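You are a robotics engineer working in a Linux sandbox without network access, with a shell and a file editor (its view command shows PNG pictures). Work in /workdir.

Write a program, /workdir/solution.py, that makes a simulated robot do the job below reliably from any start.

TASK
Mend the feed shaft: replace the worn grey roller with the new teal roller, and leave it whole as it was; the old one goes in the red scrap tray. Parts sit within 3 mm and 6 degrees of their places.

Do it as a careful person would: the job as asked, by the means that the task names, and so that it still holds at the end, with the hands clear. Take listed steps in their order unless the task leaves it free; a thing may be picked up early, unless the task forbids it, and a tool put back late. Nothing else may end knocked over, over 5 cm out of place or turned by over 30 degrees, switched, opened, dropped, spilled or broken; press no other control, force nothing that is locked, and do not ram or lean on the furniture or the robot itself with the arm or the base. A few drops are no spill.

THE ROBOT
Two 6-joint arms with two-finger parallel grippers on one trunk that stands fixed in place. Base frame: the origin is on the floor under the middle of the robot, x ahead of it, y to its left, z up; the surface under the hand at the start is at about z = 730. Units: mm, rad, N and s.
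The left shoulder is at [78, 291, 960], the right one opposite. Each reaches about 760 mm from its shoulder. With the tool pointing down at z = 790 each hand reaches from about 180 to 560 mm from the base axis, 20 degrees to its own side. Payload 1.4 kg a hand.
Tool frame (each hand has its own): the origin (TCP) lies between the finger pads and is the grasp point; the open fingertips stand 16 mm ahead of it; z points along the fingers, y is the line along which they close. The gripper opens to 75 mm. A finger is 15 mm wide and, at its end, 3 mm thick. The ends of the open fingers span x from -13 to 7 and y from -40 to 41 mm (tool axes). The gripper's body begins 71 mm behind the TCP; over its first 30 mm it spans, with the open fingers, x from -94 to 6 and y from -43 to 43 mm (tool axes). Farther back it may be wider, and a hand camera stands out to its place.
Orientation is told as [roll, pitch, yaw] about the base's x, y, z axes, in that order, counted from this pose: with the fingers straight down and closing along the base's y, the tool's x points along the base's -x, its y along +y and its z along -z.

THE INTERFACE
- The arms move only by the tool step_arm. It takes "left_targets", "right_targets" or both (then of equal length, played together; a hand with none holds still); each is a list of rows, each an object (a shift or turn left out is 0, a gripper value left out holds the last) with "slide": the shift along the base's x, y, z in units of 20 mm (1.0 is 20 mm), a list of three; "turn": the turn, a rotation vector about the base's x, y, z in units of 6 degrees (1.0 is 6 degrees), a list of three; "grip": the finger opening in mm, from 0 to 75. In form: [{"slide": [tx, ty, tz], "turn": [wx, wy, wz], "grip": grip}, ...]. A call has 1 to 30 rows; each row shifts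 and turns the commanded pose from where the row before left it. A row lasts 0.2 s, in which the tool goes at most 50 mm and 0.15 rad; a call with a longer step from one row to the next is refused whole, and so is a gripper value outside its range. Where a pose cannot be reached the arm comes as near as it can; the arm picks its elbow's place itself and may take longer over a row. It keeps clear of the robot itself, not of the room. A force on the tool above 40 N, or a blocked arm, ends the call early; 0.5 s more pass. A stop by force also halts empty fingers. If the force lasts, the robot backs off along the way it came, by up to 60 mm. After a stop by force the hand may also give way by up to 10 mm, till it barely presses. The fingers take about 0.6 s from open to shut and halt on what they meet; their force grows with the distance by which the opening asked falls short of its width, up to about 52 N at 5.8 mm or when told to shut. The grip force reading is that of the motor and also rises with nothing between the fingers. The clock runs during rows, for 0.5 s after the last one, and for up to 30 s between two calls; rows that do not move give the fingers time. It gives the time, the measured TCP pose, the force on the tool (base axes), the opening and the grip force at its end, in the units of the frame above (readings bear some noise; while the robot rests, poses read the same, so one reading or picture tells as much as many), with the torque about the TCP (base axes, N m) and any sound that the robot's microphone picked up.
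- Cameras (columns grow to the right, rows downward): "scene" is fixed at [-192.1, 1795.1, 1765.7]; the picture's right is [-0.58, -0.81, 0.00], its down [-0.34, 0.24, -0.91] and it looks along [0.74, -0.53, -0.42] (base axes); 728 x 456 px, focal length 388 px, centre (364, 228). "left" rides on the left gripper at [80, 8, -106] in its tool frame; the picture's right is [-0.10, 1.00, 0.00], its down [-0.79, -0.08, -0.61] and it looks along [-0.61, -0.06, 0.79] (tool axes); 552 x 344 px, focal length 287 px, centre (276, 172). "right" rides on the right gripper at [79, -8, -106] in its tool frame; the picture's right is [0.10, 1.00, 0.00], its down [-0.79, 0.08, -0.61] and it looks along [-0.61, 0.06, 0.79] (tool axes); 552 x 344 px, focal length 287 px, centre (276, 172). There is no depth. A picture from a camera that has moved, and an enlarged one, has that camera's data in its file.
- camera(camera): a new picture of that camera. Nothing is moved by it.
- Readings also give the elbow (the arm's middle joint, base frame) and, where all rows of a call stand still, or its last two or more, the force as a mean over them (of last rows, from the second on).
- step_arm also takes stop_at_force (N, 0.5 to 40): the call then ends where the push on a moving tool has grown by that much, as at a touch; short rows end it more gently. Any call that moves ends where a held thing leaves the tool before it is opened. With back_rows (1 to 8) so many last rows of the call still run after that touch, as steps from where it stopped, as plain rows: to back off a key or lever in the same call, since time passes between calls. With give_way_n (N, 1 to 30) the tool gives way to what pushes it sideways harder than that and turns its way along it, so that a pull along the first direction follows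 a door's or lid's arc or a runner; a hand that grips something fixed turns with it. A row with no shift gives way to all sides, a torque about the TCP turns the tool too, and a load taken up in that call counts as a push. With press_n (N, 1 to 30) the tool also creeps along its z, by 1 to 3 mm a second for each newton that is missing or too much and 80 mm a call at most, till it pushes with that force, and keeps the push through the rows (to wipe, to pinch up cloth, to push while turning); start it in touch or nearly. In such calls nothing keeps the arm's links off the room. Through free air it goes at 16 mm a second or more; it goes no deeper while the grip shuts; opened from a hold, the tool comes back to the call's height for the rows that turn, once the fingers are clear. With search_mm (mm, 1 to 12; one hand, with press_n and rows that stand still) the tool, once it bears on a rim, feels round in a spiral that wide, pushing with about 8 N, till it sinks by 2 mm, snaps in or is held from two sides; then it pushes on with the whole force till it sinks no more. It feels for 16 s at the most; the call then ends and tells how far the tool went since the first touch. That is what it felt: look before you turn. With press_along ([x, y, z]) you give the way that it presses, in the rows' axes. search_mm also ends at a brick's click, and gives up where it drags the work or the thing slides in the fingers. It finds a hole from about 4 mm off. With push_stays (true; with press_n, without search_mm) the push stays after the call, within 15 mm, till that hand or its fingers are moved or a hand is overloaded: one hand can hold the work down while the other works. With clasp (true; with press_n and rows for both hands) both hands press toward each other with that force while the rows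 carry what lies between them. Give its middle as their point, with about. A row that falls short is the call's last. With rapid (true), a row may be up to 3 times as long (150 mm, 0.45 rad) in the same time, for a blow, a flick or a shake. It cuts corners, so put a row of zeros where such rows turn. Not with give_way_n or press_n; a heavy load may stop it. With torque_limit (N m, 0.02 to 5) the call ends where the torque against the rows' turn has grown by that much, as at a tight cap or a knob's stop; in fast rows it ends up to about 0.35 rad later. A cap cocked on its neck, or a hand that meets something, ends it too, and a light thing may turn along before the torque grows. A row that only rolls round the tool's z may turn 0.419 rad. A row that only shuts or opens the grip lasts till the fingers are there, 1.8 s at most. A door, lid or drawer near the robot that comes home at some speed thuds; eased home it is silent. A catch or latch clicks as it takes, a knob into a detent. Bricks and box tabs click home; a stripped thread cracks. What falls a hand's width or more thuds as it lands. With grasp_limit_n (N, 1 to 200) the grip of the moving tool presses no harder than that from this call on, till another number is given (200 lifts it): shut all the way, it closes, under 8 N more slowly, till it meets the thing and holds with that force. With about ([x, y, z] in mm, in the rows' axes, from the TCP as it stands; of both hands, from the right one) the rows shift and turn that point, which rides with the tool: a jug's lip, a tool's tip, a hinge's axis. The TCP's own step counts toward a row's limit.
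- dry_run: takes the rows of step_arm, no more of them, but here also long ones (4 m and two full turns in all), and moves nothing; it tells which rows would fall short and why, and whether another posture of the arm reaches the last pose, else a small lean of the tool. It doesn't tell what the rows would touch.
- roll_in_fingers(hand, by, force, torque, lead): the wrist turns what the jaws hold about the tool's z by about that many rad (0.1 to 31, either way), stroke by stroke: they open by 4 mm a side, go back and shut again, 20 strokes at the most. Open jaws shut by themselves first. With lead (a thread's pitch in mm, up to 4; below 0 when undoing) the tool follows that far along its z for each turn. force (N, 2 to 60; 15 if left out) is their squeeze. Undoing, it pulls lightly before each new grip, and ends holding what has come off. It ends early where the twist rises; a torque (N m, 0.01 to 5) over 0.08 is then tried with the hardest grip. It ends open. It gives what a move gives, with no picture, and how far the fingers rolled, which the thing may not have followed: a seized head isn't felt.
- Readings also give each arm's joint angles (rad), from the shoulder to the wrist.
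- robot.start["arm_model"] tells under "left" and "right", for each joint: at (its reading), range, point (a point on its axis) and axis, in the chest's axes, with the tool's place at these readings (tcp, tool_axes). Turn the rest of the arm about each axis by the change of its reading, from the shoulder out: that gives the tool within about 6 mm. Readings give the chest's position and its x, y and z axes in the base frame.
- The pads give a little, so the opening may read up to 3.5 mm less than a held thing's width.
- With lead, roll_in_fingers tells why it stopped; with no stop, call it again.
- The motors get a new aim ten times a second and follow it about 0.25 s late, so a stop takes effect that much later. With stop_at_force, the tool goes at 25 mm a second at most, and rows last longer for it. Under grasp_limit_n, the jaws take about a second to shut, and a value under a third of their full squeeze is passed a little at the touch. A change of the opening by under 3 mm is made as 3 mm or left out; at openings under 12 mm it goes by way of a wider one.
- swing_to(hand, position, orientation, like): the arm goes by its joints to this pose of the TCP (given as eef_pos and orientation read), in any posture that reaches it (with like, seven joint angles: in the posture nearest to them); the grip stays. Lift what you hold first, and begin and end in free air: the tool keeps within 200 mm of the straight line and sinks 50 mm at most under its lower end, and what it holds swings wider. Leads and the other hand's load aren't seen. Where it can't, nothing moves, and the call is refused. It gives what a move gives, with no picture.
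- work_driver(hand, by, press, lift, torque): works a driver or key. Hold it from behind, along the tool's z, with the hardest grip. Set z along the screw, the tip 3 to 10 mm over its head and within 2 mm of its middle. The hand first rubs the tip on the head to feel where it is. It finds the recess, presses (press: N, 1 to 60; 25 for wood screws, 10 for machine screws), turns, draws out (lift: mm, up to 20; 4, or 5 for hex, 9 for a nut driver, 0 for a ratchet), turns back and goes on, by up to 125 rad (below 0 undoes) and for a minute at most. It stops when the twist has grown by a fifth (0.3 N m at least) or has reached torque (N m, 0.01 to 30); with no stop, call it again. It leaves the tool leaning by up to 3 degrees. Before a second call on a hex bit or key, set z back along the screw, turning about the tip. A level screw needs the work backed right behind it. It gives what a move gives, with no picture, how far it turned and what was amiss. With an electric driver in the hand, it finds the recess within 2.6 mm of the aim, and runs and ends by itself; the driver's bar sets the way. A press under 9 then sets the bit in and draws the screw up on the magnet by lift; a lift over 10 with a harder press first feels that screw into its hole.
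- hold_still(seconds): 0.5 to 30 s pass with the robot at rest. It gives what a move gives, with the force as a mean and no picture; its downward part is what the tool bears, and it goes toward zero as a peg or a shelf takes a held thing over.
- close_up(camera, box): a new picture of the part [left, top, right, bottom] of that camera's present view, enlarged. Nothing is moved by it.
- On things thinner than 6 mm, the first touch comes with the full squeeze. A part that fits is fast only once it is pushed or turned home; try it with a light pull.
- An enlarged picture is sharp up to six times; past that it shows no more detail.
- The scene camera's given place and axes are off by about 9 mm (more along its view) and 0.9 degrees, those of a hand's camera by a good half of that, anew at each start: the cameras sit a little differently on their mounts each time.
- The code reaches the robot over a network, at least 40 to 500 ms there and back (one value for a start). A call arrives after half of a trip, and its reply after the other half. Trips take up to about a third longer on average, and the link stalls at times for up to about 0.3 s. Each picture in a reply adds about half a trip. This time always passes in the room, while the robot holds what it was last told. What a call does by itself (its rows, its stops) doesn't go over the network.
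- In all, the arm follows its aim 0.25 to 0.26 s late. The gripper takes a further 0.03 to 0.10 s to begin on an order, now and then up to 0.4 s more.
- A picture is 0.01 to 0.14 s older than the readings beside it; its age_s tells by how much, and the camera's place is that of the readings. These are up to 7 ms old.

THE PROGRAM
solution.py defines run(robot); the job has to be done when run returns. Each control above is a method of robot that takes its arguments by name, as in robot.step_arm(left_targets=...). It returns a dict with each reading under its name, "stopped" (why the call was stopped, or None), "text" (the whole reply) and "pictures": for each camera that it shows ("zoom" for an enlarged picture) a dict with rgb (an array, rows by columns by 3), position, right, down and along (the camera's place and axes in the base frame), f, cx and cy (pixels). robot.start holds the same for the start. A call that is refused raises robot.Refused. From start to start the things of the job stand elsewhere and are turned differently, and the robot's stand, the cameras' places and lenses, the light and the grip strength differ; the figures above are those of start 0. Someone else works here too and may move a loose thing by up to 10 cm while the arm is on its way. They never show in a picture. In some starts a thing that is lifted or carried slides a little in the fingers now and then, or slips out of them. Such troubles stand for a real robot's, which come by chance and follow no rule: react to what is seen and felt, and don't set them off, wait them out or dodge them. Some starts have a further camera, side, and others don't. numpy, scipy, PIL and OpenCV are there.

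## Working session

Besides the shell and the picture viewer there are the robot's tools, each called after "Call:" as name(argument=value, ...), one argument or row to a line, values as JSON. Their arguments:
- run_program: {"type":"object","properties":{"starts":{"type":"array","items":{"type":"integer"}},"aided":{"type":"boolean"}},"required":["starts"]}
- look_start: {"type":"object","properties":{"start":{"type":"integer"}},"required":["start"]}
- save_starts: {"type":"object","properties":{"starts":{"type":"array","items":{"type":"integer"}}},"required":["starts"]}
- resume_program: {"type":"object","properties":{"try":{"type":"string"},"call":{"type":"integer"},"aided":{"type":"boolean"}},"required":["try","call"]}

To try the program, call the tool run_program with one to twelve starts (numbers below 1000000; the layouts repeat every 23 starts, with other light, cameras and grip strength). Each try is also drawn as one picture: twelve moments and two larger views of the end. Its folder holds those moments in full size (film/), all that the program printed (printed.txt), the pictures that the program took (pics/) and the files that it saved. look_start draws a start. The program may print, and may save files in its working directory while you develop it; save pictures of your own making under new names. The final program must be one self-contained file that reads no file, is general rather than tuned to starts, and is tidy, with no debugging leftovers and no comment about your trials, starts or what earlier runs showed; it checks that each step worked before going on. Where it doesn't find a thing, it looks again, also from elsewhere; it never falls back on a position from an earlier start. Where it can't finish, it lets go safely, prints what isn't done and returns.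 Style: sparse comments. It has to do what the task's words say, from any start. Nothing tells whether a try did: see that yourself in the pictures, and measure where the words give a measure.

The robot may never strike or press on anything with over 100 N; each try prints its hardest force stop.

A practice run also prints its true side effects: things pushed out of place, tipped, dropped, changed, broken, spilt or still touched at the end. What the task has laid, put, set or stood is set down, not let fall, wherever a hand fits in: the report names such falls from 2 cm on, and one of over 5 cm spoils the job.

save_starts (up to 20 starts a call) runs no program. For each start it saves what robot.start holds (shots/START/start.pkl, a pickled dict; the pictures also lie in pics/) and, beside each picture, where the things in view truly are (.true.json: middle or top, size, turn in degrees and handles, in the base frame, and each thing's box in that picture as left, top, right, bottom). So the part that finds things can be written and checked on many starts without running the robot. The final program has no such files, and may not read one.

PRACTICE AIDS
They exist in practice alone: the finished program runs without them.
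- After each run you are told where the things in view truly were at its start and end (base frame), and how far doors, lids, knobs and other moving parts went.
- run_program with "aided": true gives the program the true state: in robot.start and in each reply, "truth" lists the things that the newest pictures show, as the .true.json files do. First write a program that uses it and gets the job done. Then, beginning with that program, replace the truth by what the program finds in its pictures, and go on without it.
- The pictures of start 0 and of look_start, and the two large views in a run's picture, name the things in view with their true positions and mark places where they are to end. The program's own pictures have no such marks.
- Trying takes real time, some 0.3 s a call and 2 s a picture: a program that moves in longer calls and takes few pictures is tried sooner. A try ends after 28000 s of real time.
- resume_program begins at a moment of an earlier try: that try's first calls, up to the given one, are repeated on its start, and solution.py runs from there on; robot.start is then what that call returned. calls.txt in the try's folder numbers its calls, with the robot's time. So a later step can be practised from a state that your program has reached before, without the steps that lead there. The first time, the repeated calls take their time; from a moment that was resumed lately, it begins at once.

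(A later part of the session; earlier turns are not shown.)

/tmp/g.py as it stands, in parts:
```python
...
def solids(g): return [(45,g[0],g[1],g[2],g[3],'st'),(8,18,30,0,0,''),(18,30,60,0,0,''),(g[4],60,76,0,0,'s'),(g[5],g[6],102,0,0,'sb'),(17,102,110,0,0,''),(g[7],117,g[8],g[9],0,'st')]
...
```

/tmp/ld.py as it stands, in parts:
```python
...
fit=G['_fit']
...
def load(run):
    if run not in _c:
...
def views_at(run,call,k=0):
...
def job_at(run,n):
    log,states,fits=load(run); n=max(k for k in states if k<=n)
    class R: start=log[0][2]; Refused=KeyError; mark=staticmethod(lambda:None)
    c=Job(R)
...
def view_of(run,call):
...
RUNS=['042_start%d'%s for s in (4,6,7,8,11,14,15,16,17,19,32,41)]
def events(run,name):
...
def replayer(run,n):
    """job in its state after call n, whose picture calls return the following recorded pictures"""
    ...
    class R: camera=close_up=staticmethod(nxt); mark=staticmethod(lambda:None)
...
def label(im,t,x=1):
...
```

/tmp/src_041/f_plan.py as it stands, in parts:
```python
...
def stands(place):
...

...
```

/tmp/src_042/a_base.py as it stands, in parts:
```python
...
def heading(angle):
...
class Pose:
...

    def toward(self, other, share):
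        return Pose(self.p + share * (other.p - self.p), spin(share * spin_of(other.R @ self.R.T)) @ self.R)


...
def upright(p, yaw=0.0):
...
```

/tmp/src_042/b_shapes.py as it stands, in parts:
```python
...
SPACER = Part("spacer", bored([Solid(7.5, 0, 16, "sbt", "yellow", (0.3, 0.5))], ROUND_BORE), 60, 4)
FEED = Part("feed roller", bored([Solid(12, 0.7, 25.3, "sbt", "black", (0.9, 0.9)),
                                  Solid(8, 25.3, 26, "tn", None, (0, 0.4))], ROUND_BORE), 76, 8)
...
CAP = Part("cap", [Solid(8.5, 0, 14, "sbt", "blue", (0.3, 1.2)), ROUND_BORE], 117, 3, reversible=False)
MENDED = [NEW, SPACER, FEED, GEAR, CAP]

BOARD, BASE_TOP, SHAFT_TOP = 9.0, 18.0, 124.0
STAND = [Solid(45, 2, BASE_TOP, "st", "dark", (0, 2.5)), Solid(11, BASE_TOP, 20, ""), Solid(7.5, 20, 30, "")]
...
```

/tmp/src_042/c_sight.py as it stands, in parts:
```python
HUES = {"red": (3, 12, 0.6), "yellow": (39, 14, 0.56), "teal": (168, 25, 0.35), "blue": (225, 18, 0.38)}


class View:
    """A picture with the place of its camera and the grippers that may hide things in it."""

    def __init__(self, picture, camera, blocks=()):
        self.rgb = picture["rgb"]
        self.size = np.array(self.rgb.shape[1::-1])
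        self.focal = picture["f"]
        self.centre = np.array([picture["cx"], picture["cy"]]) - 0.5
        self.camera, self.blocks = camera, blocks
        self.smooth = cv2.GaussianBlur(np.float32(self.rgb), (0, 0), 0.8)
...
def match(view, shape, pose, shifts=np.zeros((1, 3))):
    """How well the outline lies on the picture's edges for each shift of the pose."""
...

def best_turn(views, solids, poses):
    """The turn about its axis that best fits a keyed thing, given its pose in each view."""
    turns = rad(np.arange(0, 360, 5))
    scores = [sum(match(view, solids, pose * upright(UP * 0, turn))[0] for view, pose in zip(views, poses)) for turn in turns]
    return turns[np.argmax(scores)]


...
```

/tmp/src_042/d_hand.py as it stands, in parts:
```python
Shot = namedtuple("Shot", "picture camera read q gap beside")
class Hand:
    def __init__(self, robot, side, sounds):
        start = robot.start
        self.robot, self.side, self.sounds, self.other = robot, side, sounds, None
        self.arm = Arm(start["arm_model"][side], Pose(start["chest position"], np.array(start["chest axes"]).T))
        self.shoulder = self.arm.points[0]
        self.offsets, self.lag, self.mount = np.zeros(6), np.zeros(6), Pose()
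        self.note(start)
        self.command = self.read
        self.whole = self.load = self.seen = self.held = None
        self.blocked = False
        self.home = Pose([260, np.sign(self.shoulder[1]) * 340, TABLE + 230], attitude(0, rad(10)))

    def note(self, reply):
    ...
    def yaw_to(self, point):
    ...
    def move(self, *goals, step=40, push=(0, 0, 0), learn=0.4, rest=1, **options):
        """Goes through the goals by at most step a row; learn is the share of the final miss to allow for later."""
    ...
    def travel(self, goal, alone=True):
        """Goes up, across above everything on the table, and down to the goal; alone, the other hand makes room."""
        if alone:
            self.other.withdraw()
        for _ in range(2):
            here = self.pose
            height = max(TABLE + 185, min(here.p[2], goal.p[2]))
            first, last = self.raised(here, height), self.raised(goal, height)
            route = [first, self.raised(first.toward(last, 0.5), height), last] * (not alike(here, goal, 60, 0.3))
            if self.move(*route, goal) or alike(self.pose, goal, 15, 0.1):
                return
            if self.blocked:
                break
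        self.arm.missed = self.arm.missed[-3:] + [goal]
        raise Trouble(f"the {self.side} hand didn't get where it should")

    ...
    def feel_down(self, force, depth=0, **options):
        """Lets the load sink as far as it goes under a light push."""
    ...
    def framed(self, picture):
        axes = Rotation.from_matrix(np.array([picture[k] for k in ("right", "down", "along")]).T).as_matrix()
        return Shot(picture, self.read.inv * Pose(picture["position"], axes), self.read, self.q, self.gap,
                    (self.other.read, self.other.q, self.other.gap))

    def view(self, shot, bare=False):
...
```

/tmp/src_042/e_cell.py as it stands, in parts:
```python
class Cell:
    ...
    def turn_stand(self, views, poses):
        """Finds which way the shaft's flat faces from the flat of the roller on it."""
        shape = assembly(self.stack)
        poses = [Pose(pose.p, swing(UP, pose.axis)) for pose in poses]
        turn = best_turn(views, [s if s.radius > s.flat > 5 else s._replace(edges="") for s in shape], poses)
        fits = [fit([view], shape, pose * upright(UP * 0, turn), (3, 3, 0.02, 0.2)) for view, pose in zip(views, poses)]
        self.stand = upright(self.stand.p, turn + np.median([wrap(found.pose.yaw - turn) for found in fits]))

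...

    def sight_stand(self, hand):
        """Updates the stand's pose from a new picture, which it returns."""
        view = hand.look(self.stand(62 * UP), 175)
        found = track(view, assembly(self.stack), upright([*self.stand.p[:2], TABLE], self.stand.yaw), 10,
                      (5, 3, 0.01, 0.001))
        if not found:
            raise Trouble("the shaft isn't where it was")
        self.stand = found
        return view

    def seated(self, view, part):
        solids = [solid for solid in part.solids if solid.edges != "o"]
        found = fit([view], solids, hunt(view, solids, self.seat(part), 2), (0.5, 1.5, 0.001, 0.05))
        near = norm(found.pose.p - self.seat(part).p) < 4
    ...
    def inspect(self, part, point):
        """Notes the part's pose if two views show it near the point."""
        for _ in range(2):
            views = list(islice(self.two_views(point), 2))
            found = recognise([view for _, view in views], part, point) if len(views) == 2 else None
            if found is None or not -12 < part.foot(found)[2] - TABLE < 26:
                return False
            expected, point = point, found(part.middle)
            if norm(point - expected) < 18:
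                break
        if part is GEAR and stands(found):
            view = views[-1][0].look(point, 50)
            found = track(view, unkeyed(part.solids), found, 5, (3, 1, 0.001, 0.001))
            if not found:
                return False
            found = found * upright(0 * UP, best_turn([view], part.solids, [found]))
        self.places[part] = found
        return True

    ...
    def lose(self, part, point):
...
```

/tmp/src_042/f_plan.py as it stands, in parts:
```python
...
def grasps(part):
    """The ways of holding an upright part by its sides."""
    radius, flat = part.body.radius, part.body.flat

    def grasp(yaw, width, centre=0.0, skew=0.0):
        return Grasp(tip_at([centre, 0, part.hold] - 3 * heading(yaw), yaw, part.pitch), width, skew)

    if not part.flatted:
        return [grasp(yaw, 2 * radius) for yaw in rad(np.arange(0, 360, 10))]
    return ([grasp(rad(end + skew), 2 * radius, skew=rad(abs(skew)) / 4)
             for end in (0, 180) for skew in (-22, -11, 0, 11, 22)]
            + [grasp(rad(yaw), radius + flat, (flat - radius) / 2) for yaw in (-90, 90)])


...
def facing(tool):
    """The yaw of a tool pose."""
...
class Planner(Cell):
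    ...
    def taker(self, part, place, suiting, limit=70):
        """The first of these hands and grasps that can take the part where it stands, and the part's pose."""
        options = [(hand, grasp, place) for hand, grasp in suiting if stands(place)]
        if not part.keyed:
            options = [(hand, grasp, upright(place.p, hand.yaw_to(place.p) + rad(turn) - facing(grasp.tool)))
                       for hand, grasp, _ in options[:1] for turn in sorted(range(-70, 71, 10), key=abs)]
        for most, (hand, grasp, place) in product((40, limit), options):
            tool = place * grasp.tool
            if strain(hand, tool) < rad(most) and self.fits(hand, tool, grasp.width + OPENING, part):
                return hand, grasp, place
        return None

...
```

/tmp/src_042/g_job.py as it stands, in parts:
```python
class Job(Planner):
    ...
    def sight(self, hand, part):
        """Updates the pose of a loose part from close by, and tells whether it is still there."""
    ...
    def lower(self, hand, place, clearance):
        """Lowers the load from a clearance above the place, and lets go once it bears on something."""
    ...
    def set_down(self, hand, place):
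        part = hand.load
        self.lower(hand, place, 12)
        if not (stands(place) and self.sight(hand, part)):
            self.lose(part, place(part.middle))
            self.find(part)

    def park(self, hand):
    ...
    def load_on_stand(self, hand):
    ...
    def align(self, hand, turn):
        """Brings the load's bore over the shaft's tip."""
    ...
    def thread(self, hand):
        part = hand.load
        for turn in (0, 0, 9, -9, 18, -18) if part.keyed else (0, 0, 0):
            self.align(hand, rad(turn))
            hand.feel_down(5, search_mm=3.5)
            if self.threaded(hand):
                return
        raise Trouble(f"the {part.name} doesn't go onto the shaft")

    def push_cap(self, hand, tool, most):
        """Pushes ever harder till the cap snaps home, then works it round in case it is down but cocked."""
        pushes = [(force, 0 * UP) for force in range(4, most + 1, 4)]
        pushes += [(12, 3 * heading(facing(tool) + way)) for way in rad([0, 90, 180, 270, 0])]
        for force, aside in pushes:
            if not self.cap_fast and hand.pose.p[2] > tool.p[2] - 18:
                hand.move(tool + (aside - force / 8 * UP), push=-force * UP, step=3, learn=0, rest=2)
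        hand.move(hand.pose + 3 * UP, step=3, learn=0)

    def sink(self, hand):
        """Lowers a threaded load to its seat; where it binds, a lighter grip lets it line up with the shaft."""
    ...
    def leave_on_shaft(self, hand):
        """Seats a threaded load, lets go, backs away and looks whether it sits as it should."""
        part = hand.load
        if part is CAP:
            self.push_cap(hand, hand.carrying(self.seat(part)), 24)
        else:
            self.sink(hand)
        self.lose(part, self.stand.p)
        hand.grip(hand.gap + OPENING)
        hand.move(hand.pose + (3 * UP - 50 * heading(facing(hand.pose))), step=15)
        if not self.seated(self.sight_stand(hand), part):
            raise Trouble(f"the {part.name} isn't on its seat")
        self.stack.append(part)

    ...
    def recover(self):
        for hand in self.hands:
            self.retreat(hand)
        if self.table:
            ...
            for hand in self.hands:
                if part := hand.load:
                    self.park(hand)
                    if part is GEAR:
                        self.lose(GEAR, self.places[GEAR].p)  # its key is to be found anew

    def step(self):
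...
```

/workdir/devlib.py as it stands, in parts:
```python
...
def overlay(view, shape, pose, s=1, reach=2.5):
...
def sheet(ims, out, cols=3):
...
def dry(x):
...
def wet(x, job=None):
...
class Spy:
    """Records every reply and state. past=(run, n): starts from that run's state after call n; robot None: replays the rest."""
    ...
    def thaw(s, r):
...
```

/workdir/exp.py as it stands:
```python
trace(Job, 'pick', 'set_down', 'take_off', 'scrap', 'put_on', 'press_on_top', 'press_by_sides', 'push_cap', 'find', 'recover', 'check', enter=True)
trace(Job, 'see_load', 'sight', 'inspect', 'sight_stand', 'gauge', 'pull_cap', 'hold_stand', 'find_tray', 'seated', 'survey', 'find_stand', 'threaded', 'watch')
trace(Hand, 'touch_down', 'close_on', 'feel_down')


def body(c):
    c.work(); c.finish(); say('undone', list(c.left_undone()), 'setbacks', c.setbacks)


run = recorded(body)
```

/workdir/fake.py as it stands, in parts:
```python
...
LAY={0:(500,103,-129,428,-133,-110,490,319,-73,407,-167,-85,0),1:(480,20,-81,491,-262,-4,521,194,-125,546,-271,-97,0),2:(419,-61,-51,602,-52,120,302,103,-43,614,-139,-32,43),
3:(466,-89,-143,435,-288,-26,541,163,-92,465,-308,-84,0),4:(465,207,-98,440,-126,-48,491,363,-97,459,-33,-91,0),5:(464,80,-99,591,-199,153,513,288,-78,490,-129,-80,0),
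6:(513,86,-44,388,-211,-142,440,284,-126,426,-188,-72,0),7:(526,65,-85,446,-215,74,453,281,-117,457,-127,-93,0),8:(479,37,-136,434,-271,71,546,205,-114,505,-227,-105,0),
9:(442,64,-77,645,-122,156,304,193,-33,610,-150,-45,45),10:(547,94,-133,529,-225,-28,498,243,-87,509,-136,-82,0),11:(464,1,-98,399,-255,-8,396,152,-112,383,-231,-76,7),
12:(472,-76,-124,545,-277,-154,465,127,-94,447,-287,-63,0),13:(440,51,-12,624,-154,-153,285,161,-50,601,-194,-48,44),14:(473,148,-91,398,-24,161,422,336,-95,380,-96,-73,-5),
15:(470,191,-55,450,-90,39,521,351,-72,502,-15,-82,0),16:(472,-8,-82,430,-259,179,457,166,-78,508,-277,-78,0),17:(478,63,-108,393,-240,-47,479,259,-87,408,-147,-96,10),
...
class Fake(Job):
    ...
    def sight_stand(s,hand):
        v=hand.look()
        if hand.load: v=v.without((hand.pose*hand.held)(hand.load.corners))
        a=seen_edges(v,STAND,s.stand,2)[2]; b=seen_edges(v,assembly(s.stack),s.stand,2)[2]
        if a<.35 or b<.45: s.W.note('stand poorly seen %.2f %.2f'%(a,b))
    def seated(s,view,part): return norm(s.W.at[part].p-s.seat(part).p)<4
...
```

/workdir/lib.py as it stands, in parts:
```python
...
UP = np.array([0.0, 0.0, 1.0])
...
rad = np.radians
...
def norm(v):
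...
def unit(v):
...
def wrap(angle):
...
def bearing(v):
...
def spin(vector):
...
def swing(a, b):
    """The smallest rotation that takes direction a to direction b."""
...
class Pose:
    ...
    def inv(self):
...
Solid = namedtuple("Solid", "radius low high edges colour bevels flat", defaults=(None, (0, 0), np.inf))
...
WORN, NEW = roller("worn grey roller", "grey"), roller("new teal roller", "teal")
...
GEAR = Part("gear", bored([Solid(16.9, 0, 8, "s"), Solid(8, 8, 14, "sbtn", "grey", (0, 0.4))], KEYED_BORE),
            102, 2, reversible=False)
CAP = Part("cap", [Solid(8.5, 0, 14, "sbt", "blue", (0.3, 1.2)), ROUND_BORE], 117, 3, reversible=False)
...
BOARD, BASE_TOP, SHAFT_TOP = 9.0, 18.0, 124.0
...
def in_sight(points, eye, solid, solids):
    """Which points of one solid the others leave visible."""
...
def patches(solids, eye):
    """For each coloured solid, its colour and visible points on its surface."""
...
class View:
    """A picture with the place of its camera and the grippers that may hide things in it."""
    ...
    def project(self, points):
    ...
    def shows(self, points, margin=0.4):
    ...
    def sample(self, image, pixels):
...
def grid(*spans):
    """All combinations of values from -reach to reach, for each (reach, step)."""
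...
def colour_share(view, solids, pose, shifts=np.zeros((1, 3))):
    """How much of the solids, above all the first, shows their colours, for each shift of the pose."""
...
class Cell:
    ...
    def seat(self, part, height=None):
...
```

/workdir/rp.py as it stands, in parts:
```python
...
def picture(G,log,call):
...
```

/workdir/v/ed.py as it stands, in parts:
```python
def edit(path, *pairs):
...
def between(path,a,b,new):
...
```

```bash
cd /workdir; cat > /tmp/tk2.py <<'E'
exec(open('/tmp/ld.py').read())
exec(open('/workdir/fake.py').read().split('LAY=')[1].split('def layout')[0].join(['LAY=','']))
def harm(v,P,Ns):
    a=np.linspace(0,2*np.pi,720,endpoint=False); r=16
    pts=P(np.c_[r*np.cos(a),r*np.sin(a),8+0*a]); ok=v.shows(pts)&in_sight(P.inv(pts),P.inv(v.camera.p),GEAR.solids[0],GEAR.solids+[Solid(8.5,15,29,'')])
    g=np.log(v.sample(v.smooth,v.project(pts)).mean(-1)+10); g=g-cv2.blur(np.r_[g,g,g][:,None],(1,45))[720:1440,0]
    return np.array([(g*ok*np.exp(1j*N*a)).mean() for N in Ns])
for run in RUNS:
    log,states,fits=load(run); L=LAY[int(run[9:])%23]
    n=events(run,'inspect')[0][0]; c=job_at(run,n); teal=c.places[NEW](NEW.middle)-4*c.places[NEW].R[:,0]
    rot=np.degrees(wrap(bearing(teal-c.stand.p)-np.arctan2(L[4]-L[1],L[3]-L[0])))
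    e=np.degrees(wrap(c.stand.yaw-rad(L[2]-90))); et=np.degrees(wrap(c.places[NEW].yaw-rad(L[5]-90)))
    ph=[]
    for k in range(1,40):
        if log[k][0]=='close_up':
            fs=[f for f in fits if len(f[1])==1 and f[1][0][0]==k]
            if not fs: continue
            f=fs[-1]; v=View(rp.picture(G,log,k),wet(f[1][0][1]),list(f[1][0][2])); P=wet(f[3])
            if len(f[2])<8: continue
            P=Pose(P.p,swing(UP,P.axis)@spin(UP*c.stand.yaw))*Pose(UP*102)
            z=harm(v,fit([v],GEAR.solids[:2],P,(.5,1,.001,.001)).pose,[32])[0]; ph.append('%s%.1f%s'%(log[k][1]['camera'][0],np.degrees(np.angle(z))/32%11.25,'?'*int(abs(z)<.03)))
    n=[n for n,l in events(run,'sight True') if GEAR in job_at(run,n).places][0]; c=job_at(run,n)
    print(run[9:],'rot %.1f stand err %.1f teal err %.1f'%(rot,e,et),' '.join(ph),(100*abs(harm(view_of(run,n),c.places[GEAR],range(29,36)))).round())
E
time python3 /tmp/tk2.py
```

```text
4 rot -0.6 stand err -0.8 teal err 0.7 l4.7 l4.9? l4.8? l4.7? r5.4? r4.2? r5.8? r6.2 [ 2.  4.  8. 14.  7.  1.  2.]
6 rot 0.9 stand err 2.6 teal err 2.1 l1.9 l2.3? l4.6? l2.7? l2.4? r4.0? r3.0? r4.3? r3.9? r3.4? [ 1.  3.  5. 13.  5.  2.  0.]
7 rot -1.3 stand err -0.7 teal err 2.2 l3.1 l3.3? l4.7? l3.3 l3.2 r4.0 r4.4? r4.5? r4.5? r4.3? [ 1.  4.  7. 17.  6.  3.  0.]
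8 rot -2.4 stand err -3.1 teal err -8.2 l5.5 l6.1? l7.3? l5.4? l5.7? r7.2 r6.2? r6.6? r6.8? r6.4? [ 3.  3.  9. 14.  6.  2.  0.]
11 rot -1.3 stand err -1.5 teal err -1.6 l4.8 l5.4? l6.3? l4.8? l5.1? r5.7? r4.9? r5.8? r5.4? r4.9? [ 1.  3.  8. 16.  6.  1.  1.]
14 rot -1.4 stand err -0.8 teal err 4.3 l3.6 l4.0? l7.1? l4.0? l3.8? r4.9? r4.1? r4.4? r4.5? [ 0.  2.  9. 14.  7.  1.  0.]
15 rot -2.0 stand err 0.9 teal err 2.5 l2.6 l2.8? l3.8? l2.3? l2.6? r3.0? r3.8? r3.2? r3.9? [ 1.  1.  6. 13.  5.  2.  0.]
16 rot -2.2 stand err -0.9 teal err -2.9 l3.2 l3.8? l3.5? l3.6? l3.4? r3.4 r3.7? r5.4? r4.1? r3.9? [ 3.  5. 10. 15.  6.  2.  1.]
17 rot 2.0 stand err 1.6 teal err 2.3 l4.0 l4.4? l5.2? l4.0? l4.6? r4.8 r4.6? r9.2? r5.0? r5.0? [ 0.  3.  7. 15.  6.  1.  1.]
19 rot -1.9 stand err -2.6 teal err -1.1 l5.6 l6.1? l5.9? l5.6? l5.9? r6.8 r5.5? r5.1? r6.1? r6.5 [ 0.  3.  6. 13.  5.  2.  0.]
32 rot 0.6 stand err 3.4 teal err 3.7 l2.7 l3.1? l1.4? l3.0? l2.6 r3.0 r3.3? r4.0? r2.6? r3.0? [ 1.  1.  9. 12.  6.  2.  1.]
41 rot -1.3 stand err -0.4 teal err -1.0 l3.4 l6.6? l3.6? l3.4? r4.5 r4.0? r2.2? r4.4? r4.4? [ 1.  4.  8. 18.  6.  2.  1.]
real	0m2.520s
user	0m2.571s
sys	0m0.140s
```

```bash
cd /workdir; cat > /tmp/ts.py <<'E'
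exec(open('/tmp/ld.py').read())
ims=[]
for run in RUNS:
    n=[n for n,l in events(run,'seated')][4]
    vs,shape,pose=views_at(run,n,1); c=job_at(run,n); v=vs[0]
    print(run,n,(pose.p-c.seat(CAP).p).round(1),colour_share(v,shape,pose))
    m=v.project(pose.p).astype(int); im=overlay(v,shape,pose,2); im=cv2.copyMakeBorder(im,200,200,200,200,0)
    ims.append(label(im[2*m[1]+80:2*m[1]+380,2*m[0]+80:2*m[0]+320],run[9:]))
sheet(ims,'/workdir/v/a.png',6)
E
python3 /tmp/ts.py
```

```text
042_start4 325 [-0.1 -0.3  0.3] [0.36]
042_start6 317 [-0.4 -0.1 -1. ] [0.91]
042_start7 331 [0.2 0.2 0.1] [0.73]
042_start8 313 [-0.3  0.2 -0.9] [1.]
042_start11 328 [-0.1  0.4 -1. ] [1.]
042_start14 298 [ 0. -0.  0.] [0.64]
042_start15 318 [0.  0.1 0.3] [0.73]
042_start16 315 [-0.3  0.1 -1.2] [1.]
042_start17 304 [ -0.   -0.2 -15.1] [1.]
042_start19 299 [-0.4 -0.1 -1. ] [1.]
042_start32 331 [ -0.2  -0.1 -15. ] [1.]
042_start41 313 [0.1 0.1 0.2] [0.64]
```

View /workdir/v/a.png

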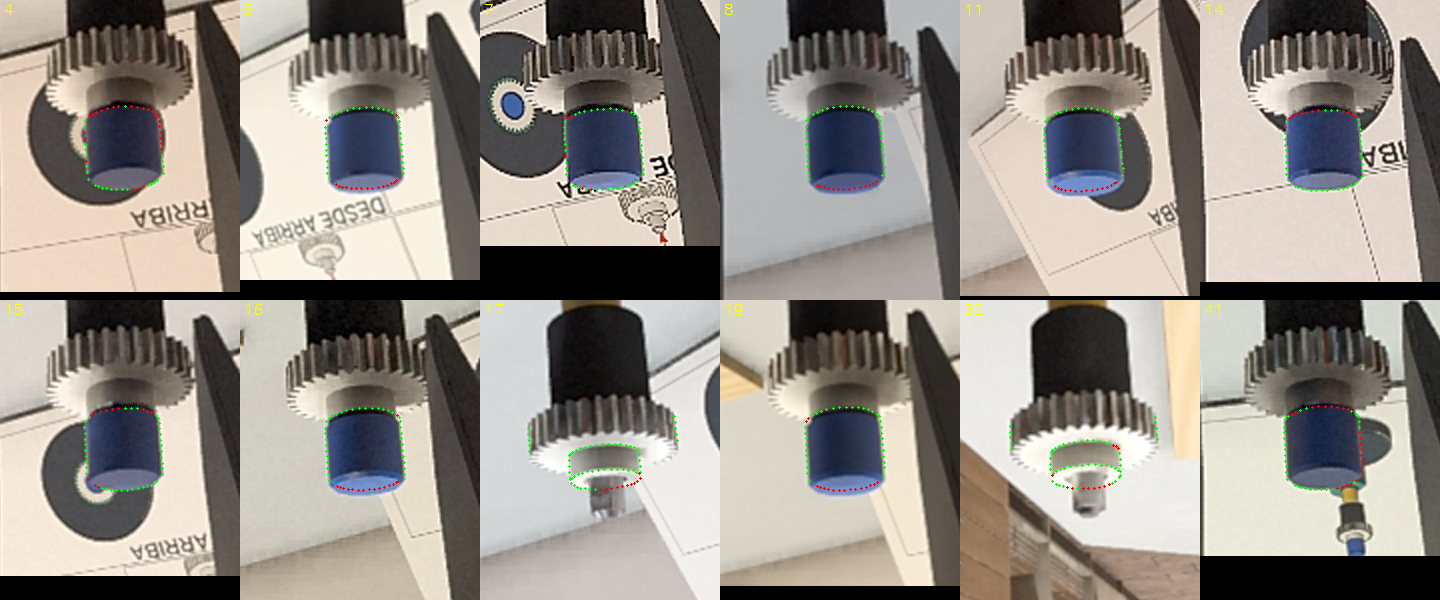

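```bash
cd /workdir; cat > /tmp/tw.py <<'E'
exec(open('/tmp/ld.py').read())
ALL=['041_start%d'%s for s in (2,3,5,9,10,12,13,18)]+RUNS
D=[]
for run in ALL:
    log,states,fits=load(run); W={}
    for side in ('left','right'):
        px=np.vstack([rp.picture(G,log,k)['rgb'][::4,::4].reshape(-1,3) for k in range(1,16) if log[k][0]=='camera' and log[k][1]['camera']==side]).astype(float)
        b=px[px.min(1)>np.percentile(px.min(1),75)]; w=np.median(b/b.mean(1,keepdims=True),0); W[side]=w
    print(run,W['left'],W['right'])
    last={}
    for f in fits:
        if f[4]>.6 and len(f[1])==1 and f[0]<430: last[f[0],len(f[2])]=f
    for f in last.values():
        c,cam,b=f[1][0]; v=View(rp.picture(G,log,c),wet(cam),list(b)); pose=wet(f[3]); side=log[c][1]['camera']
        for col,pts in patches(wet(f[2]),pose.inv(v.camera.p)):
            pts=pose(pts); pts=pts[v.shows(pts)]
            if len(pts)>2: D.append((run,c,col,v.sample(v.smooth,v.project(pts)),W[side],np.percentile(v.smooth.max(-1),85)))
pickle.dump(D,open('/tmp/colD.pkl','wb'))
E
time python3 /tmp/tw.py; cat > /tmp/tw2.py <<'E'
import pickle,numpy as np,cv2
np.set_printoptions(precision=2,suppress=True,linewidth=200)
D=pickle.load(open('/tmp/colD.pkl','rb'))
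for col in ('blue','teal','yellow','grey','dark','black'):
    for wb in (0,1):
        H=np.array([np.median(cv2.cvtColor(np.float32(p/(w if wb else 1))[None],cv2.COLOR_RGB2HSV)[0],0) for r,c,k,p,w,b in D if k==col])
        print(col,wb,len(H),'hue',np.percentile(H[:,0],[.5,3,50,97,99.5]).round(),'sat',np.percentile(H[:,1],[.5,3,50,97,99.5]),'val',np.percentile(H[:,2],[.5,3,50,97,99.5]).round())
E
python3 /tmp/tw2.py
```

```text
041_start2 [1.02 1.01 0.97] [0.98 1.02 1.  ]
041_start3 [1.08 1.   0.92] [1.06 1.01 0.93]
041_start5 [1.02 1.01 0.97] [1.02 1.   0.97]
041_start9 [1.06 1.   0.94] [1.08 1.   0.92]
041_start10 [0.97 0.99 1.03] [1.01 1.   0.99]
041_start12 [1.05 1.   0.94] [1.05 1.02 0.93]
041_start13 [1.   1.01 0.99] [0.98 1.01 1.01]
041_start18 [1.01 1.01 0.98] [1.01 1.02 0.97]
042_start4 [1.1  1.   0.89] [1.05 1.01 0.93]
042_start6 [1.02 1.02 0.96] [1.   1.01 0.98]
042_start7 [1.04 1.   0.95] [1.03 1.   0.96]
042_start8 [0.99 1.   1.01] [1.02 1.01 0.98]
042_start11 [1.07 1.   0.93] [1.01 1.01 0.98]
042_start14 [1.04 1.   0.96] [1.01 1.   0.99]
042_start15 [1.04 1.   0.95] [1.02 1.01 0.97]
042_start16 [1.05 1.02 0.93] [1.04 1.02 0.94]
042_start17 [0.98 1.   1.01] [0.99 1.   1.01]
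042_start19 [1.06 1.02 0.92] [1.05 1.02 0.93]
042_start32 [1.02 1.01 0.97] [1.03 1.01 0.96]
042_start41 [1.   1.03 0.96] [1.   1.02 0.98]
blue 0 435 hue [ 31. 221. 224. 233. 247.] sat [0.17 0.33 0.61 0.74 0.77] val [ 29.  35.  81. 151. 164.]
blue 1 435 hue [125. 222. 225. 231. 237.] sat [0.12 0.36 0.64 0.75 0.77] val [ 28.  36.  85. 155. 169.]
teal 0 624 hue [158. 164. 172. 178. 180.] sat [0.72 0.75 0.81 0.86 0.87] val [ 20.  25.  61. 101. 138.]
teal 1 624 hue [161. 168. 175. 179. 181.] sat [0.73 0.75 0.81 0.86 0.88] val [ 20.  25.  60.  99. 135.]
yellow 0 828 hue [30. 32. 38. 47. 50.] sat [0.45 0.71 0.83 0.89 0.92] val [ 35.  48.  77. 175. 194.]
yellow 1 828 hue [31. 33. 38. 47. 49.] sat [0.44 0.71 0.82 0.88 0.91] val [ 34.  47.  75. 168. 191.]
grey 0 897 hue [  9.  19.  34.  57. 271.] sat [0.03 0.07 0.21 0.35 0.41] val [ 25.  33.  64. 169. 191.]
grey 1 897 hue [ 11.  17.  32.  43. 198.] sat [0.05 0.08 0.16 0.26 0.32] val [ 25.  31.  63. 166. 187.]
dark 0 769 hue [ 16.  22. 218. 276. 318.] sat [0.03 0.03 0.09 0.22 0.24] val [17. 21. 40. 66. 94.]
dark 1 769 hue [211. 214. 224. 251. 272.] sat [0.05 0.06 0.13 0.2  0.26] val [17. 21. 41. 66. 96.]
black 0 690 hue [  8.  13.  30. 322. 342.] sat [0.03 0.05 0.18 0.41 0.46] val [ 5.  6. 12. 28. 32.]
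black 1 690 hue [  7.  13.  44. 338. 345.] sat [0.04 0.05 0.14 0.31 0.37] val [ 4.  6. 12. 28. 31.]
real	0m45.029s
user	0m44.663s
sys	0m0.421s
```

```bash
cd /workdir; cat > /tmp/tw3.py <<'E'
import pickle,numpy as np,cv2
np.set_printoptions(precision=2,suppress=True,linewidth=200)
D=pickle.load(open('/tmp/colD.pkl','rb'))
for r,c,k,p,w,b in D:
    if k=='blue':
        a,h=[np.median(cv2.cvtColor(np.float32(p/x)[None],cv2.COLOR_RGB2HSV)[0],0) for x in (1,w)]
        if a[1]<.43: print(r,c,a,h,len(p))
E
python3 /tmp/tw3.py
```

```text
041_start2 410 [227.19   0.4   56.73] [227.71   0.43  58.36] 10
041_start3 72 [31.13  0.26 79.43] [35.94  0.14 77.94] 10
041_start3 361 [242.79   0.34  37.9 ] [232.78   0.42  40.33] 10
041_start5 298 [225.86   0.36  42.73] [228.51   0.39  43.4 ] 10
041_start5 304 [231.52   0.37  44.99] [233.     0.4   46.41] 10
041_start9 67 [231.87   0.43  44.62] [229.     0.49  47.22] 10
041_start12 315 [231.15   0.42  49.97] [229.43   0.48  52.92] 10
041_start12 321 [230.82   0.39  44.8 ] [228.49   0.45  47.45] 10
041_start13 376 [225.24   0.34 124.77] [226.01   0.35 126.26] 11
041_start18 68 [226.86   0.39  53.96] [229.08   0.41  55.12] 10
042_start4 40 [236.46   0.4   51.4 ] [229.72   0.51  57.58] 11
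042_start4 47 [236.69   0.43  43.63] [229.9    0.51  48.87] 11
042_start4 298 [233.33   0.4   31.73] [229.51   0.52  32.62] 11
042_start4 311 [127.63   0.38  33.47] [124.5    0.36  31.75] 6
042_start4 315 [127.4    0.39  38.35] [125.43   0.37  36.38] 6
042_start4 317 [279.8    0.36  29.18] [242.85   0.43  32.69] 10
042_start6 299 [224.18   0.32  44.47] [225.18   0.32  44.81] 4
042_start6 303 [224.88   0.34  45.25] [225.81   0.33  45.61] 4
042_start7 304 [245.33   0.08  75.2 ] [225.44   0.13  76.92] 10
042_start7 313 [19.09  0.16 39.77] [223.77   0.11  38.57] 3
042_start7 317 [23.05  0.17 36.22] [124.59   0.12  35.12] 4
042_start8 298 [224.86   0.16  35.39] [225.29   0.12  35.42] 5
042_start8 302 [227.07   0.31  36.57] [227.35   0.31  36.7 ] 4
042_start8 306 [223.67   0.41  37.51] [224.15   0.43  38.38] 6
042_start11 310 [235.77   0.28  41.64] [232.46   0.37  40.28] 11
042_start11 319 [240.26   0.41  40.49] [233.53   0.48  42.62] 11
042_start15 294 [230.12   0.36  37.31] [228.76   0.42  39.13] 11
042_start15 300 [247.44   0.39  45.68] [237.38   0.42  47.9 ] 11
042_start15 309 [238.76   0.4   42.33] [233.33   0.44  44.39] 10
042_start16 70 [228.34   0.33  37.87] [228.71   0.4   40.56] 11
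042_start16 290 [237.01   0.3   35.05] [233.77   0.36  37.54] 11
042_start16 296 [232.79   0.26  49.08] [232.34   0.34  51.85] 11
042_start16 299 [223.9    0.43  39.86] [225.29   0.41  42.45] 4
042_start16 303 [219.62   0.23  38.25] [222.98   0.29  39.26] 5
042_start16 305 [226.31   0.33  38.44] [230.56   0.4   41.06] 11
042_start19 281 [228.07   0.38  37.91] [230.12   0.46  41.11] 10
042_start19 284 [32.66  0.3  28.99] [225.02   0.2   27.59] 5
042_start19 288 [33.71  0.29 35.72] [224.03   0.2   34.83] 5
042_start32 69 [227.91   0.35  53.42] [228.09   0.38  55.04] 10
042_start32 343 [227.98   0.38  42.28] [228.1    0.41  43.56] 11
```

```bash
cd /workdir; cat /tmp/ed.py; cat > /tmp/e1.py <<'E'
exec(open('/tmp/ed.py').read())
edit('src/b_shapes.py',
('''MENDED = [NEW, SPACER, FEED, GEAR, CAP]
''','''MENDED = [NEW, SPACER, FEED, GEAR, CAP]
TEETH = 32
'''))
edit('src/c_sight.py',
('"blue": (225, 18, 0.38)','"blue": (227, 18, 0.34)'),
('''class View:
''','''def white_of(rgb):
    """The camera's colour cast, taken from the palest quarter of a picture."""
    pale = rgb[rgb.min(-1) >= np.percentile(rgb.min(-1), 75)] + 1.0
    return np.median(pale / pale.mean(1, keepdims=True), 0).clip(0.9, 1.1)


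class View:
'''),
('''def best_turn(views, solids, poses):
    """The turn about its axis that best fits a keyed thing, given its pose in each view."""
    turns = rad(np.arange(0, 360, 5))
    scores = [sum(match(view, solids, pose * upright(UP * 0, turn))[0] for view, pose in zip(views, poses)) for turn in turns]
    return turns[np.argmax(scores)]
''','''def best_turn(views, solids, poses, count):
    """Which of so many turns about its axis best fits a keyed thing, given its pose in each view."""
    return max(np.arange(count) * 2 * np.pi / count,
               key=lambda turn: sum(match(view, solids, pose.turned(turn))[0] for view, pose in zip(views, poses)))


def tooth_phase(view, pose):
    """How far the gear is turned from a pose, within half a tooth; it has a gap opposite its key."""
    angles = np.arange(20 * TEETH) * np.pi / (10 * TEETH)
    ring = np.array([16 * heading(angle) + GEAR.body.high * UP for angle in angles])
    seen = view.shows(pose(ring)) & in_sight(ring, pose.inv(view.camera.p), GEAR.body, GEAR.solids)
    shade = np.log(view.sample(view.smooth, view.project(pose(ring))).mean(-1) + 10)
    wave = np.mean((np.roll(shade, 10) - shade) * (seen & np.roll(seen, 10)) * np.exp(1j * TEETH * angles))
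    return np.angle(wave) / TEETH if abs(wave) > 0.05 else 0.0
'''))
edit('src/a_base.py',
('''    def toward(self''','''    def turned(self, angle):
        return Pose(self.p, self.R @ spin(UP * angle))

    def toward(self'''))
edit('src/d_hand.py',
('''        self.note(start)
''','''        self.white = white_of(start["pictures"][side]["rgb"])
        self.note(start)
'''),
('''        return Shot(picture, self.read.inv''','''        picture = dict(picture, rgb=np.uint8(np.minimum(picture["rgb"] / self.white, 255)))
        return Shot(picture, self.read.inv'''))
E
python3 /tmp/e1.py; grep -n "upright(UP \* 0\|upright(0 \* UP" src/*.py; python3 - <<'E'
import pickle,numpy as np,cv2,glob
np.set_printoptions(precision=2)
def white_of(rgb):
    pale = rgb[rgb.min(-1) >= np.percentile(rgb.min(-1), 75)] + 1.0
    return np.median(pale / pale.mean(1, keepdims=True), 0)
for r in ['041_start%d'%s for s in (2,3,5,9,10,12,13,18)]+['042_start%d'%s for s in (4,6,7,8,11,14,15,16,17,19,32,41)]:
    s=pickle.load(open('/workdir/runs/'+r+'/rec.pkl','rb'))[0][2]
    print(r,[white_of(cv2.imdecode(np.frombuffer(s['pictures'][k]['rgb'],'u1'),1)) for k in ('left','right')],list(s['pictures']))
E
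```

```text
def edit(path, *pairs):
    path='/workdir/'+path; s=open(path).read()
    for a,b in pairs:
        assert s.count(a)==1,(path,a,s.count(a)); s=s.replace(a,b)
    open(path,'w').write(s)
def between(path,a,b,new):
    path='/workdir/'+path; s=open(path).read(); i=s.index(a); j=s.index(b,i) if b else len(s); open(path,'w').write(s[:i]+new+s[j:])
src/e_cell.py:94:        fits = [fit([view], shape, pose * upright(UP * 0, turn), (3, 3, 0.02, 0.2)) for view, pose in zip(views, poses)]
src/e_cell.py:222:            found = found * upright(0 * UP, best_turn([view], part.solids, [found]))
src/g_job.py:200:            return hand.carrying(self.seat(hand.load, SHAFT_TOP + height) * upright(0 * UP, turn))
041_start2 [array([1.02, 1.01, 0.97]), array([0.98, 1.02, 1.  ])] ['scene', 'right', 'left', 'side']
041_start3 [array([1.08, 1.  , 0.92]), array([1.06, 1.01, 0.93])] ['scene', 'right', 'left', 'side']
041_start5 [array([1.02, 1.01, 0.97]), array([1.02, 1.  , 0.97])] ['scene', 'right', 'left']
041_start9 [array([1.06, 1.  , 0.94]), array([1.08, 1.  , 0.91])] ['scene', 'right', 'left', 'side']
041_start10 [array([0.97, 1.  , 1.03]), array([1.01, 1.  , 0.99])] ['scene', 'right', 'left', 'side']
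041_start12 [array([1.05, 1.01, 0.94]), array([1.04, 1.02, 0.94])] ['scene', 'right', 'left']
041_start13 [array([1.  , 1.01, 0.99]), array([0.98, 1.01, 1.01])] ['scene', 'right', 'left']
041_start18 [array([1.01, 1.01, 0.98]), array([0.98, 1.02, 0.99])] ['scene', 'right', 'left', 'side']
042_start4 [array([1.11, 1.  , 0.89]), array([1.05, 1.01, 0.93])] ['scene', 'right', 'left', 'side']
042_start6 [array([1.02, 1.02, 0.96]), array([1.  , 1.01, 0.98])] ['scene', 'right', 'left']
042_start7 [array([1.04, 1.  , 0.95]), array([1.03, 1.  , 0.96])] ['scene', 'right', 'left', 'side']
042_start8 [array([0.99, 1.  , 1.01]), array([1.01, 1.01, 0.98])] ['scene', 'right', 'left', 'side']
042_start11 [array([1.07, 1.  , 0.93]), array([1.01, 1.01, 0.98])] ['scene', 'right', 'left', 'side']
042_start14 [array([1.04, 1.  , 0.97]), array([1.  , 1.  , 0.99])] ['scene', 'right', 'left']
042_start15 [array([1.04, 1.  , 0.95]), array([1.02, 1.01, 0.97])] ['scene', 'right', 'left', 'side']
042_start16 [array([1.05, 1.02, 0.93]), array([1.04, 1.02, 0.94])] ['scene', 'right', 'left', 'side']
042_start17 [array([0.98, 1.  , 1.01]), array([0.98, 1.  , 1.01])] ['scene', 'right', 'left']
042_start19 [array([1.06, 1.02, 0.92]), array([1.05, 1.02, 0.93])] ['scene', 'right', 'left', 'side']
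042_start32 [array([1.02, 1.01, 0.97]), array([1.03, 1.01, 0.96])] ['scene', 'right', 'left', 'side']
042_start41 [array([1.01, 1.03, 0.96]), array([0.99, 1.02, 0.99])] ['scene', 'right', 'left', 'side']
```

```bash
cd /workdir; cat > /tmp/e2.py <<'E'
exec(open('/tmp/ed.py').read())
edit('src/d_hand.py',('np.minimum(picture["rgb"] / self.white, 255)','np.minimum(picture["rgb"] / self.white + 0.5, 255)'))
edit('src/e_cell.py',
('''s._replace(edges="") for s in shape], poses)''','''s._replace(edges="") for s in shape], poses, 72)'''),
('pose * upright(UP * 0, turn), (3','pose.turned(turn), (3'),
('''        self.stand = found
        return view
''','''        self.stand = found
        if WORN in self.stack and GEAR in self.stack:
            gear = fit([view], GEAR.solids[:2], self.seat(GEAR), (0.5, 1, 0.001, 0.001)).pose
            self.stand = found.turned(tooth_phase(view, gear))
        return view
'''),
('''            found = found * upright(0 * UP, best_turn([view], part.solids, [found]))
''','''            found = found.turned(tooth_phase(view, found))
            found = found.turned(best_turn([view], part.solids, [found], TEETH))
'''))
edit('src/f_plan.py',
('''    if not part.flatted:
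        return [grasp(yaw, 2 * radius) for yaw in rad(np.arange(0, 360, 10))]
''','''    if not part.flatted:
        return [grasp(rad(yaw), 2 * radius) for yaw in (range(15, 360, 30) if part.keyed else range(0, 360, 10))]
'''),
('''            options = [(hand, grasp, upright(place.p, hand.yaw_to(place.p) + rad(turn) - facing(grasp.tool)))
                       for hand, grasp, _ in options[:1] for turn in sorted(range(-70, 71, 10), key=abs)]
''','''            options = [(hand, grasp, upright(place.p, place.yaw + rad(turn)))
                       for hand, grasp, _ in options[:1] for turn in sorted(range(-180, 180, 10), key=abs)]
'''))
edit('src/g_job.py',
('''            self.places[part] = found
        else:''','''            self.places[part] = found.turned(tooth_phase(view, found)) if part is GEAR and stands(found) else found
        else:'''),
('''        self.lower(hand, place, 12)
        if not (stands(place) and self.sight(hand, part)):
''','''        self.lower(hand, place, 12)
        key_unsure = part is GEAR and WORN not in self.stack
        if key_unsure or not (stands(place) and self.sight(hand, part)):
'''),
('self.seat(hand.load, SHAFT_TOP + height) * upright(0 * UP, turn))','self.seat(hand.load, SHAFT_TOP + height).turned(turn))'),
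('''(0, 0, 9, -9, 18, -18) if part.keyed else (0, 0, 0):
            self.align(hand, rad(turn))
            hand.feel_down(5, search_mm=3.5)
''','''(0, 0, 11, -11, 22, -22) if part.keyed else (0, 0, 0):
            self.align(hand, rad(turn))
            hand.feel_down(4, 6)
            if self.load_on_stand(hand).p[2] > SHAFT_TOP - 8:
                hand.feel_down(5, search_mm=3.5)
'''),
('''        hand.move(hand.pose + 3 * UP, step=3, learn=0)

''','''        for _ in range(2):
            hand.move(hand.pose + 2 * UP, step=3, learn=0)

'''),
('''        hand.move(hand.pose + (3 * UP - 50 * heading(facing(hand.pose))), step=15)
''','''        hand.move(hand.pose + 7 * UP, hand.pose + (7 * UP - 50 * heading(facing(hand.pose))), step=15)
'''),
('''                if part := hand.load:
                    self.park(hand)
                    if part is GEAR:
                        self.lose(GEAR, self.places[GEAR].p)  # its key is to be found anew
''','''                if hand.load:
                    self.park(hand)
'''))
E
python3 /tmp/e2.py; ./build.sh devlib.py exp.py; cat > /tmp/tk3.py <<'E'
exec(open('/tmp/ld.py').read())
for run in RUNS:
    log,states,fits=load(run); out=[]; yaw=None
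    for n,l in events(run,'sight_stand')[:3]:
        c=replayer(run,n-1)
        if yaw is not None: c.stand=c.stand.turned(yaw-c.stand.yaw)
        y0=c.stand.yaw; c.sight_stand(c.left); yaw=c.stand.yaw; out.append('%.1f'%np.degrees(yaw-y0))
    for n in [n for n,l in events(run,'sight True') if [f for f in fits if f[0]==n and f[2][0][1][0]==16.9]]:
        c=job_at(run,n); v=view_of(run,n); P=c.places[GEAR]; P=P.turned(yaw-c.stand.yaw); ph=tooth_phase(v,P); P=P.turned(ph)
        out.append('T%.1f key %.0f'%(np.degrees(ph),np.degrees(wrap(best_turn([v],GEAR.solids,[P],TEETH)))))
    print(run[9:],out)
E
python3 /tmp/tk3.py
```

```text
Traceback (most recent call last):
  File "/tmp/tk3.py", line 5, in <module>
    c=replayer(run,n-1)
  File "<string>", line 29, in replayer
  File "<string>", line 17, in job_at
  File "<string>", line 1532, in __init__
  File "<string>", line 1061, in __init__
  File "<string>", line 837, in __init__
  File "<string>", line 409, in white_of
AttributeError: 'bytes' object has no attribute 'min'
```

```bash
cd /workdir; python3 - <<'E'
s=open('/tmp/ld.py').read()
s=s.replace("class R: start=log[0][2];","class R: start=Spy.thaw(None,log[0][2]);")
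open('/tmp/ld.py','w').write(s)
E
python3 /tmp/tk3.py
```

```text
4 ['-1.3', '-0.2', '0.4', 'T0.2 key -11', 'T0.6 key -11']
6 ['-3.4', '-0.1', '2.3', 'T-0.1 key 0', 'T-0.1 key 169']
7 ['-3.0', '-0.4', '1.7', 'T3.3 key 0', 'T3.1 key 0']
8 ['-0.3', '-0.0', '0.3', 'T-3.8 key 0', 'T-3.5 key 11']
11 ['-0.7', '-0.2', '0.4', 'T0.3 key -11', 'T0.5 key 11']
14 ['-2.1', '0.0', '0.2', 'T0.6 key 11', 'T0.8 key 0']
15 ['-3.7', '0.3', '0.3', 'T0.0 key 0', 'T-0.1 key 11']
16 ['-2.4', '0.1', '2.8', 'T0.1 key 0', 'T0.4 key 0']
17 ['-1.7', '-0.1', '-0.1', 'T1.0 key 34', 'T1.1 key 22']
19 ['-0.3', '0.0', '0.4', 'T0.1 key 34', 'T0.2 key 22']
32 ['-2.9', '0.1', '0.3', 'T0.3 key 11', 'T0.1 key 11']
41 ['-2.6', '0.1', '0.5', 'T-0.4 key 0', 'T-0.3 key 0']
```

```bash
cd /workdir; cat > /tmp/tk4.py <<'E'
exec(open('/tmp/ld.py').read())
ims=[]; S=[]
for run in RUNS:
    log,states,fits=load(run); yaw=None
    for n,l in events(run,'sight_stand')[:3]:
        c=replayer(run,n-1)
        if yaw is not None: c.stand=c.stand.turned(yaw-c.stand.yaw)
        c.sight_stand(c.left); yaw=c.stand.yaw
    for n in [n for n,l in events(run,'sight True') if [f for f in fits if f[0]==n and f[2][0][1][0]==16.9]]:
        c=job_at(run,n); v=view_of(run,n); P=c.places[GEAR]; P=P.turned(yaw-c.stand.yaw); P=P.turned(tooth_phase(v,P))
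        S.append((run,n,dry(P)))
        g=grid((9,.09),(9,.09),(0,1))+13.6*UP; im=v.sample(np.float32(v.rgb),v.project(P(g)).reshape(201,201,2))
        im=np.uint8(np.clip(im/np.percentile(im,97),0,1)**.8*255)[...,::-1].copy(); e=unit(P.inv(v.camera.p)*[1,1,0])
        cv2.line(im,(100+int(85*e[1]),100+int(85*e[0])),(100+int(100*e[1]),100+int(100*e[0])),(0,0,255),2)
        ims.append(label(im,'%s:%d'%(run[9:],n)))
pickle.dump(S,open('/tmp/keys.pkl','wb')); sheet(ims,'/workdir/v/a.png',6)
E
python3 /tmp/tk4.py
```

```text
(no output)
```

View /workdir/v/a.png

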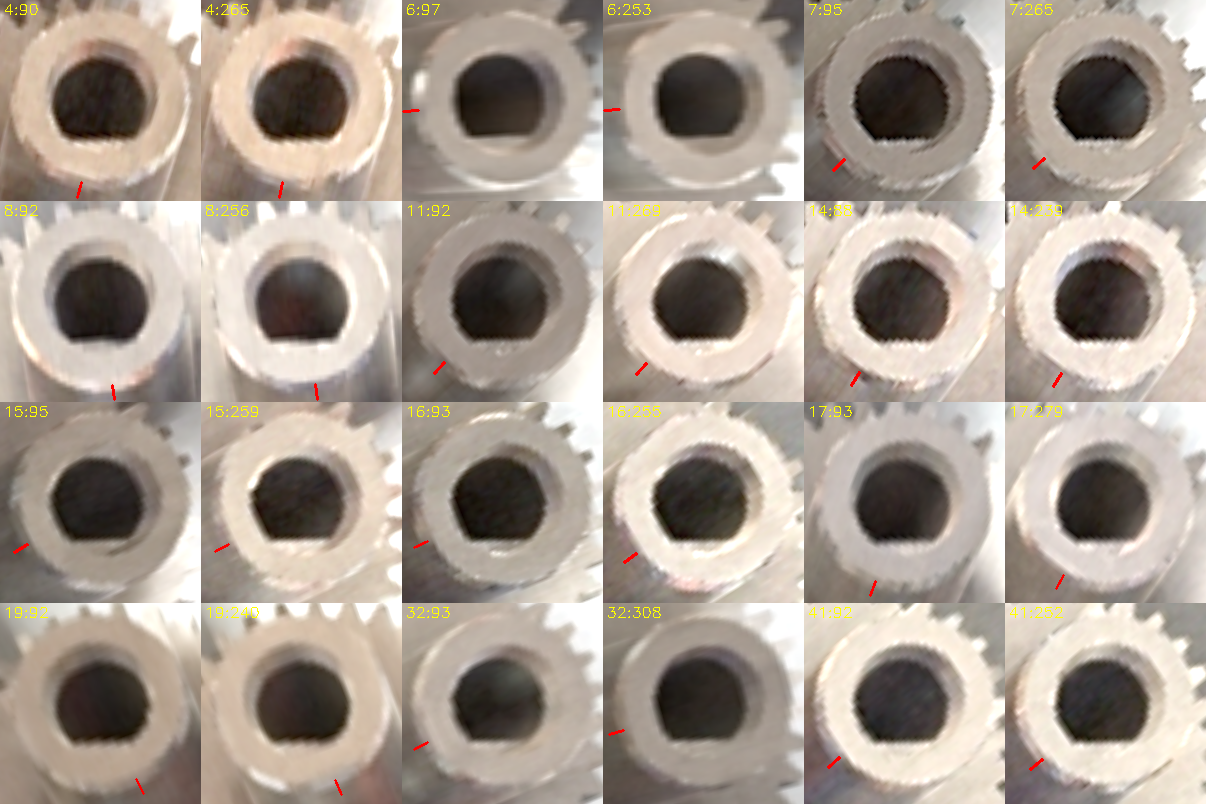

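```bash
cd /workdir; cat > /tmp/e3.py <<'E'
exec(open('/tmp/ed.py').read())
between('src/c_sight.py','def best_turn(','def tooth_phase(','''def best_turn(views, solids, poses):
    """The turn about its axis that best fits a keyed thing, given its pose in each view."""
    return max(rad(np.arange(0, 360, 5)),
               key=lambda turn: sum(match(view, solids, pose.turned(turn))[0] for view, pose in zip(views, poses)))


def key_turn(view, pose):
    """How far the gear is turned from a pose, going by the straight side of its dark bore."""
    cells = (grid((5.5, 0.125), (5.5, 0.125), (0, 1)) + (GEAR.length - 0.5) * UP).reshape(89, 89, 3)
    shade = cv2.GaussianBlur(view.sample(view.smooth, view.project(pose(cells))).mean(-1), (0, 0), 1.5)
    bore = cells[(shade < np.percentile(shade, [15, 70]).mean()) & (norm(cells[..., :2]) < 5.5)]
    turns = rad(np.arange(360))
    extents = np.array([bore @ heading(turn) for turn in turns])
    return turns[np.exp(4 * (extents - extents.max(1, keepdims=True, initial=0))).sum(1).argmax()]


''')
edit('src/e_cell.py',('poses, 72)','poses)'),
('''            found = found.turned(tooth_phase(view, found))
            found = found.turned(best_turn([view], part.solids, [found], TEETH))
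''','''            found = found.turned(key_turn(view, found))
            found = found.turned(tooth_phase(view, found))
'''))
E
python3 /tmp/e3.py; ./build.sh devlib.py exp.py; cat > /tmp/tk5.py <<'E'
exec(open('/tmp/ld.py').read())
g=np.random.default_rng(0); out=[]
for run,n,P in pickle.load(open('/tmp/keys.pkl','rb')):
    P=wet(P); v=view_of(run,n); e=[]
    for k in range(3):
        Q=P.turned(g.uniform(-3,3))+np.r_[g.normal(0,.25,2),0]; Q=Q.turned(key_turn(v,Q)); e.append(np.degrees(wrap(Q.yaw-P.yaw)))
    out.append('%s:%s'%(run[9:],np.round(e).astype(int)))
print(' '.join(out))
E
python3 /tmp/tk5.py
```

```text
4:[2 1 1] 4:[2 1 1] 6:[2 2 3] 6:[1 2 1] 7:[2 2 2] 7:[1 1 0] 8:[ 0 -1 -1] 8:[-2 -3 -3] 11:[ 3  1 -1] 11:[8 3 3] 14:[4 4 3] 14:[-2  1  0] 15:[4 4 4] 15:[2 1 1] 16:[-2 -1 -2] 16:[-2  0 -1] 17:[4 4 4] 17:[-110    1    2] 19:[5 1 2] 19:[-2 -2 -2] 32:[1 1 1] 32:[1 3 2] 41:[3 3 3] 41:[4 3 2]
```

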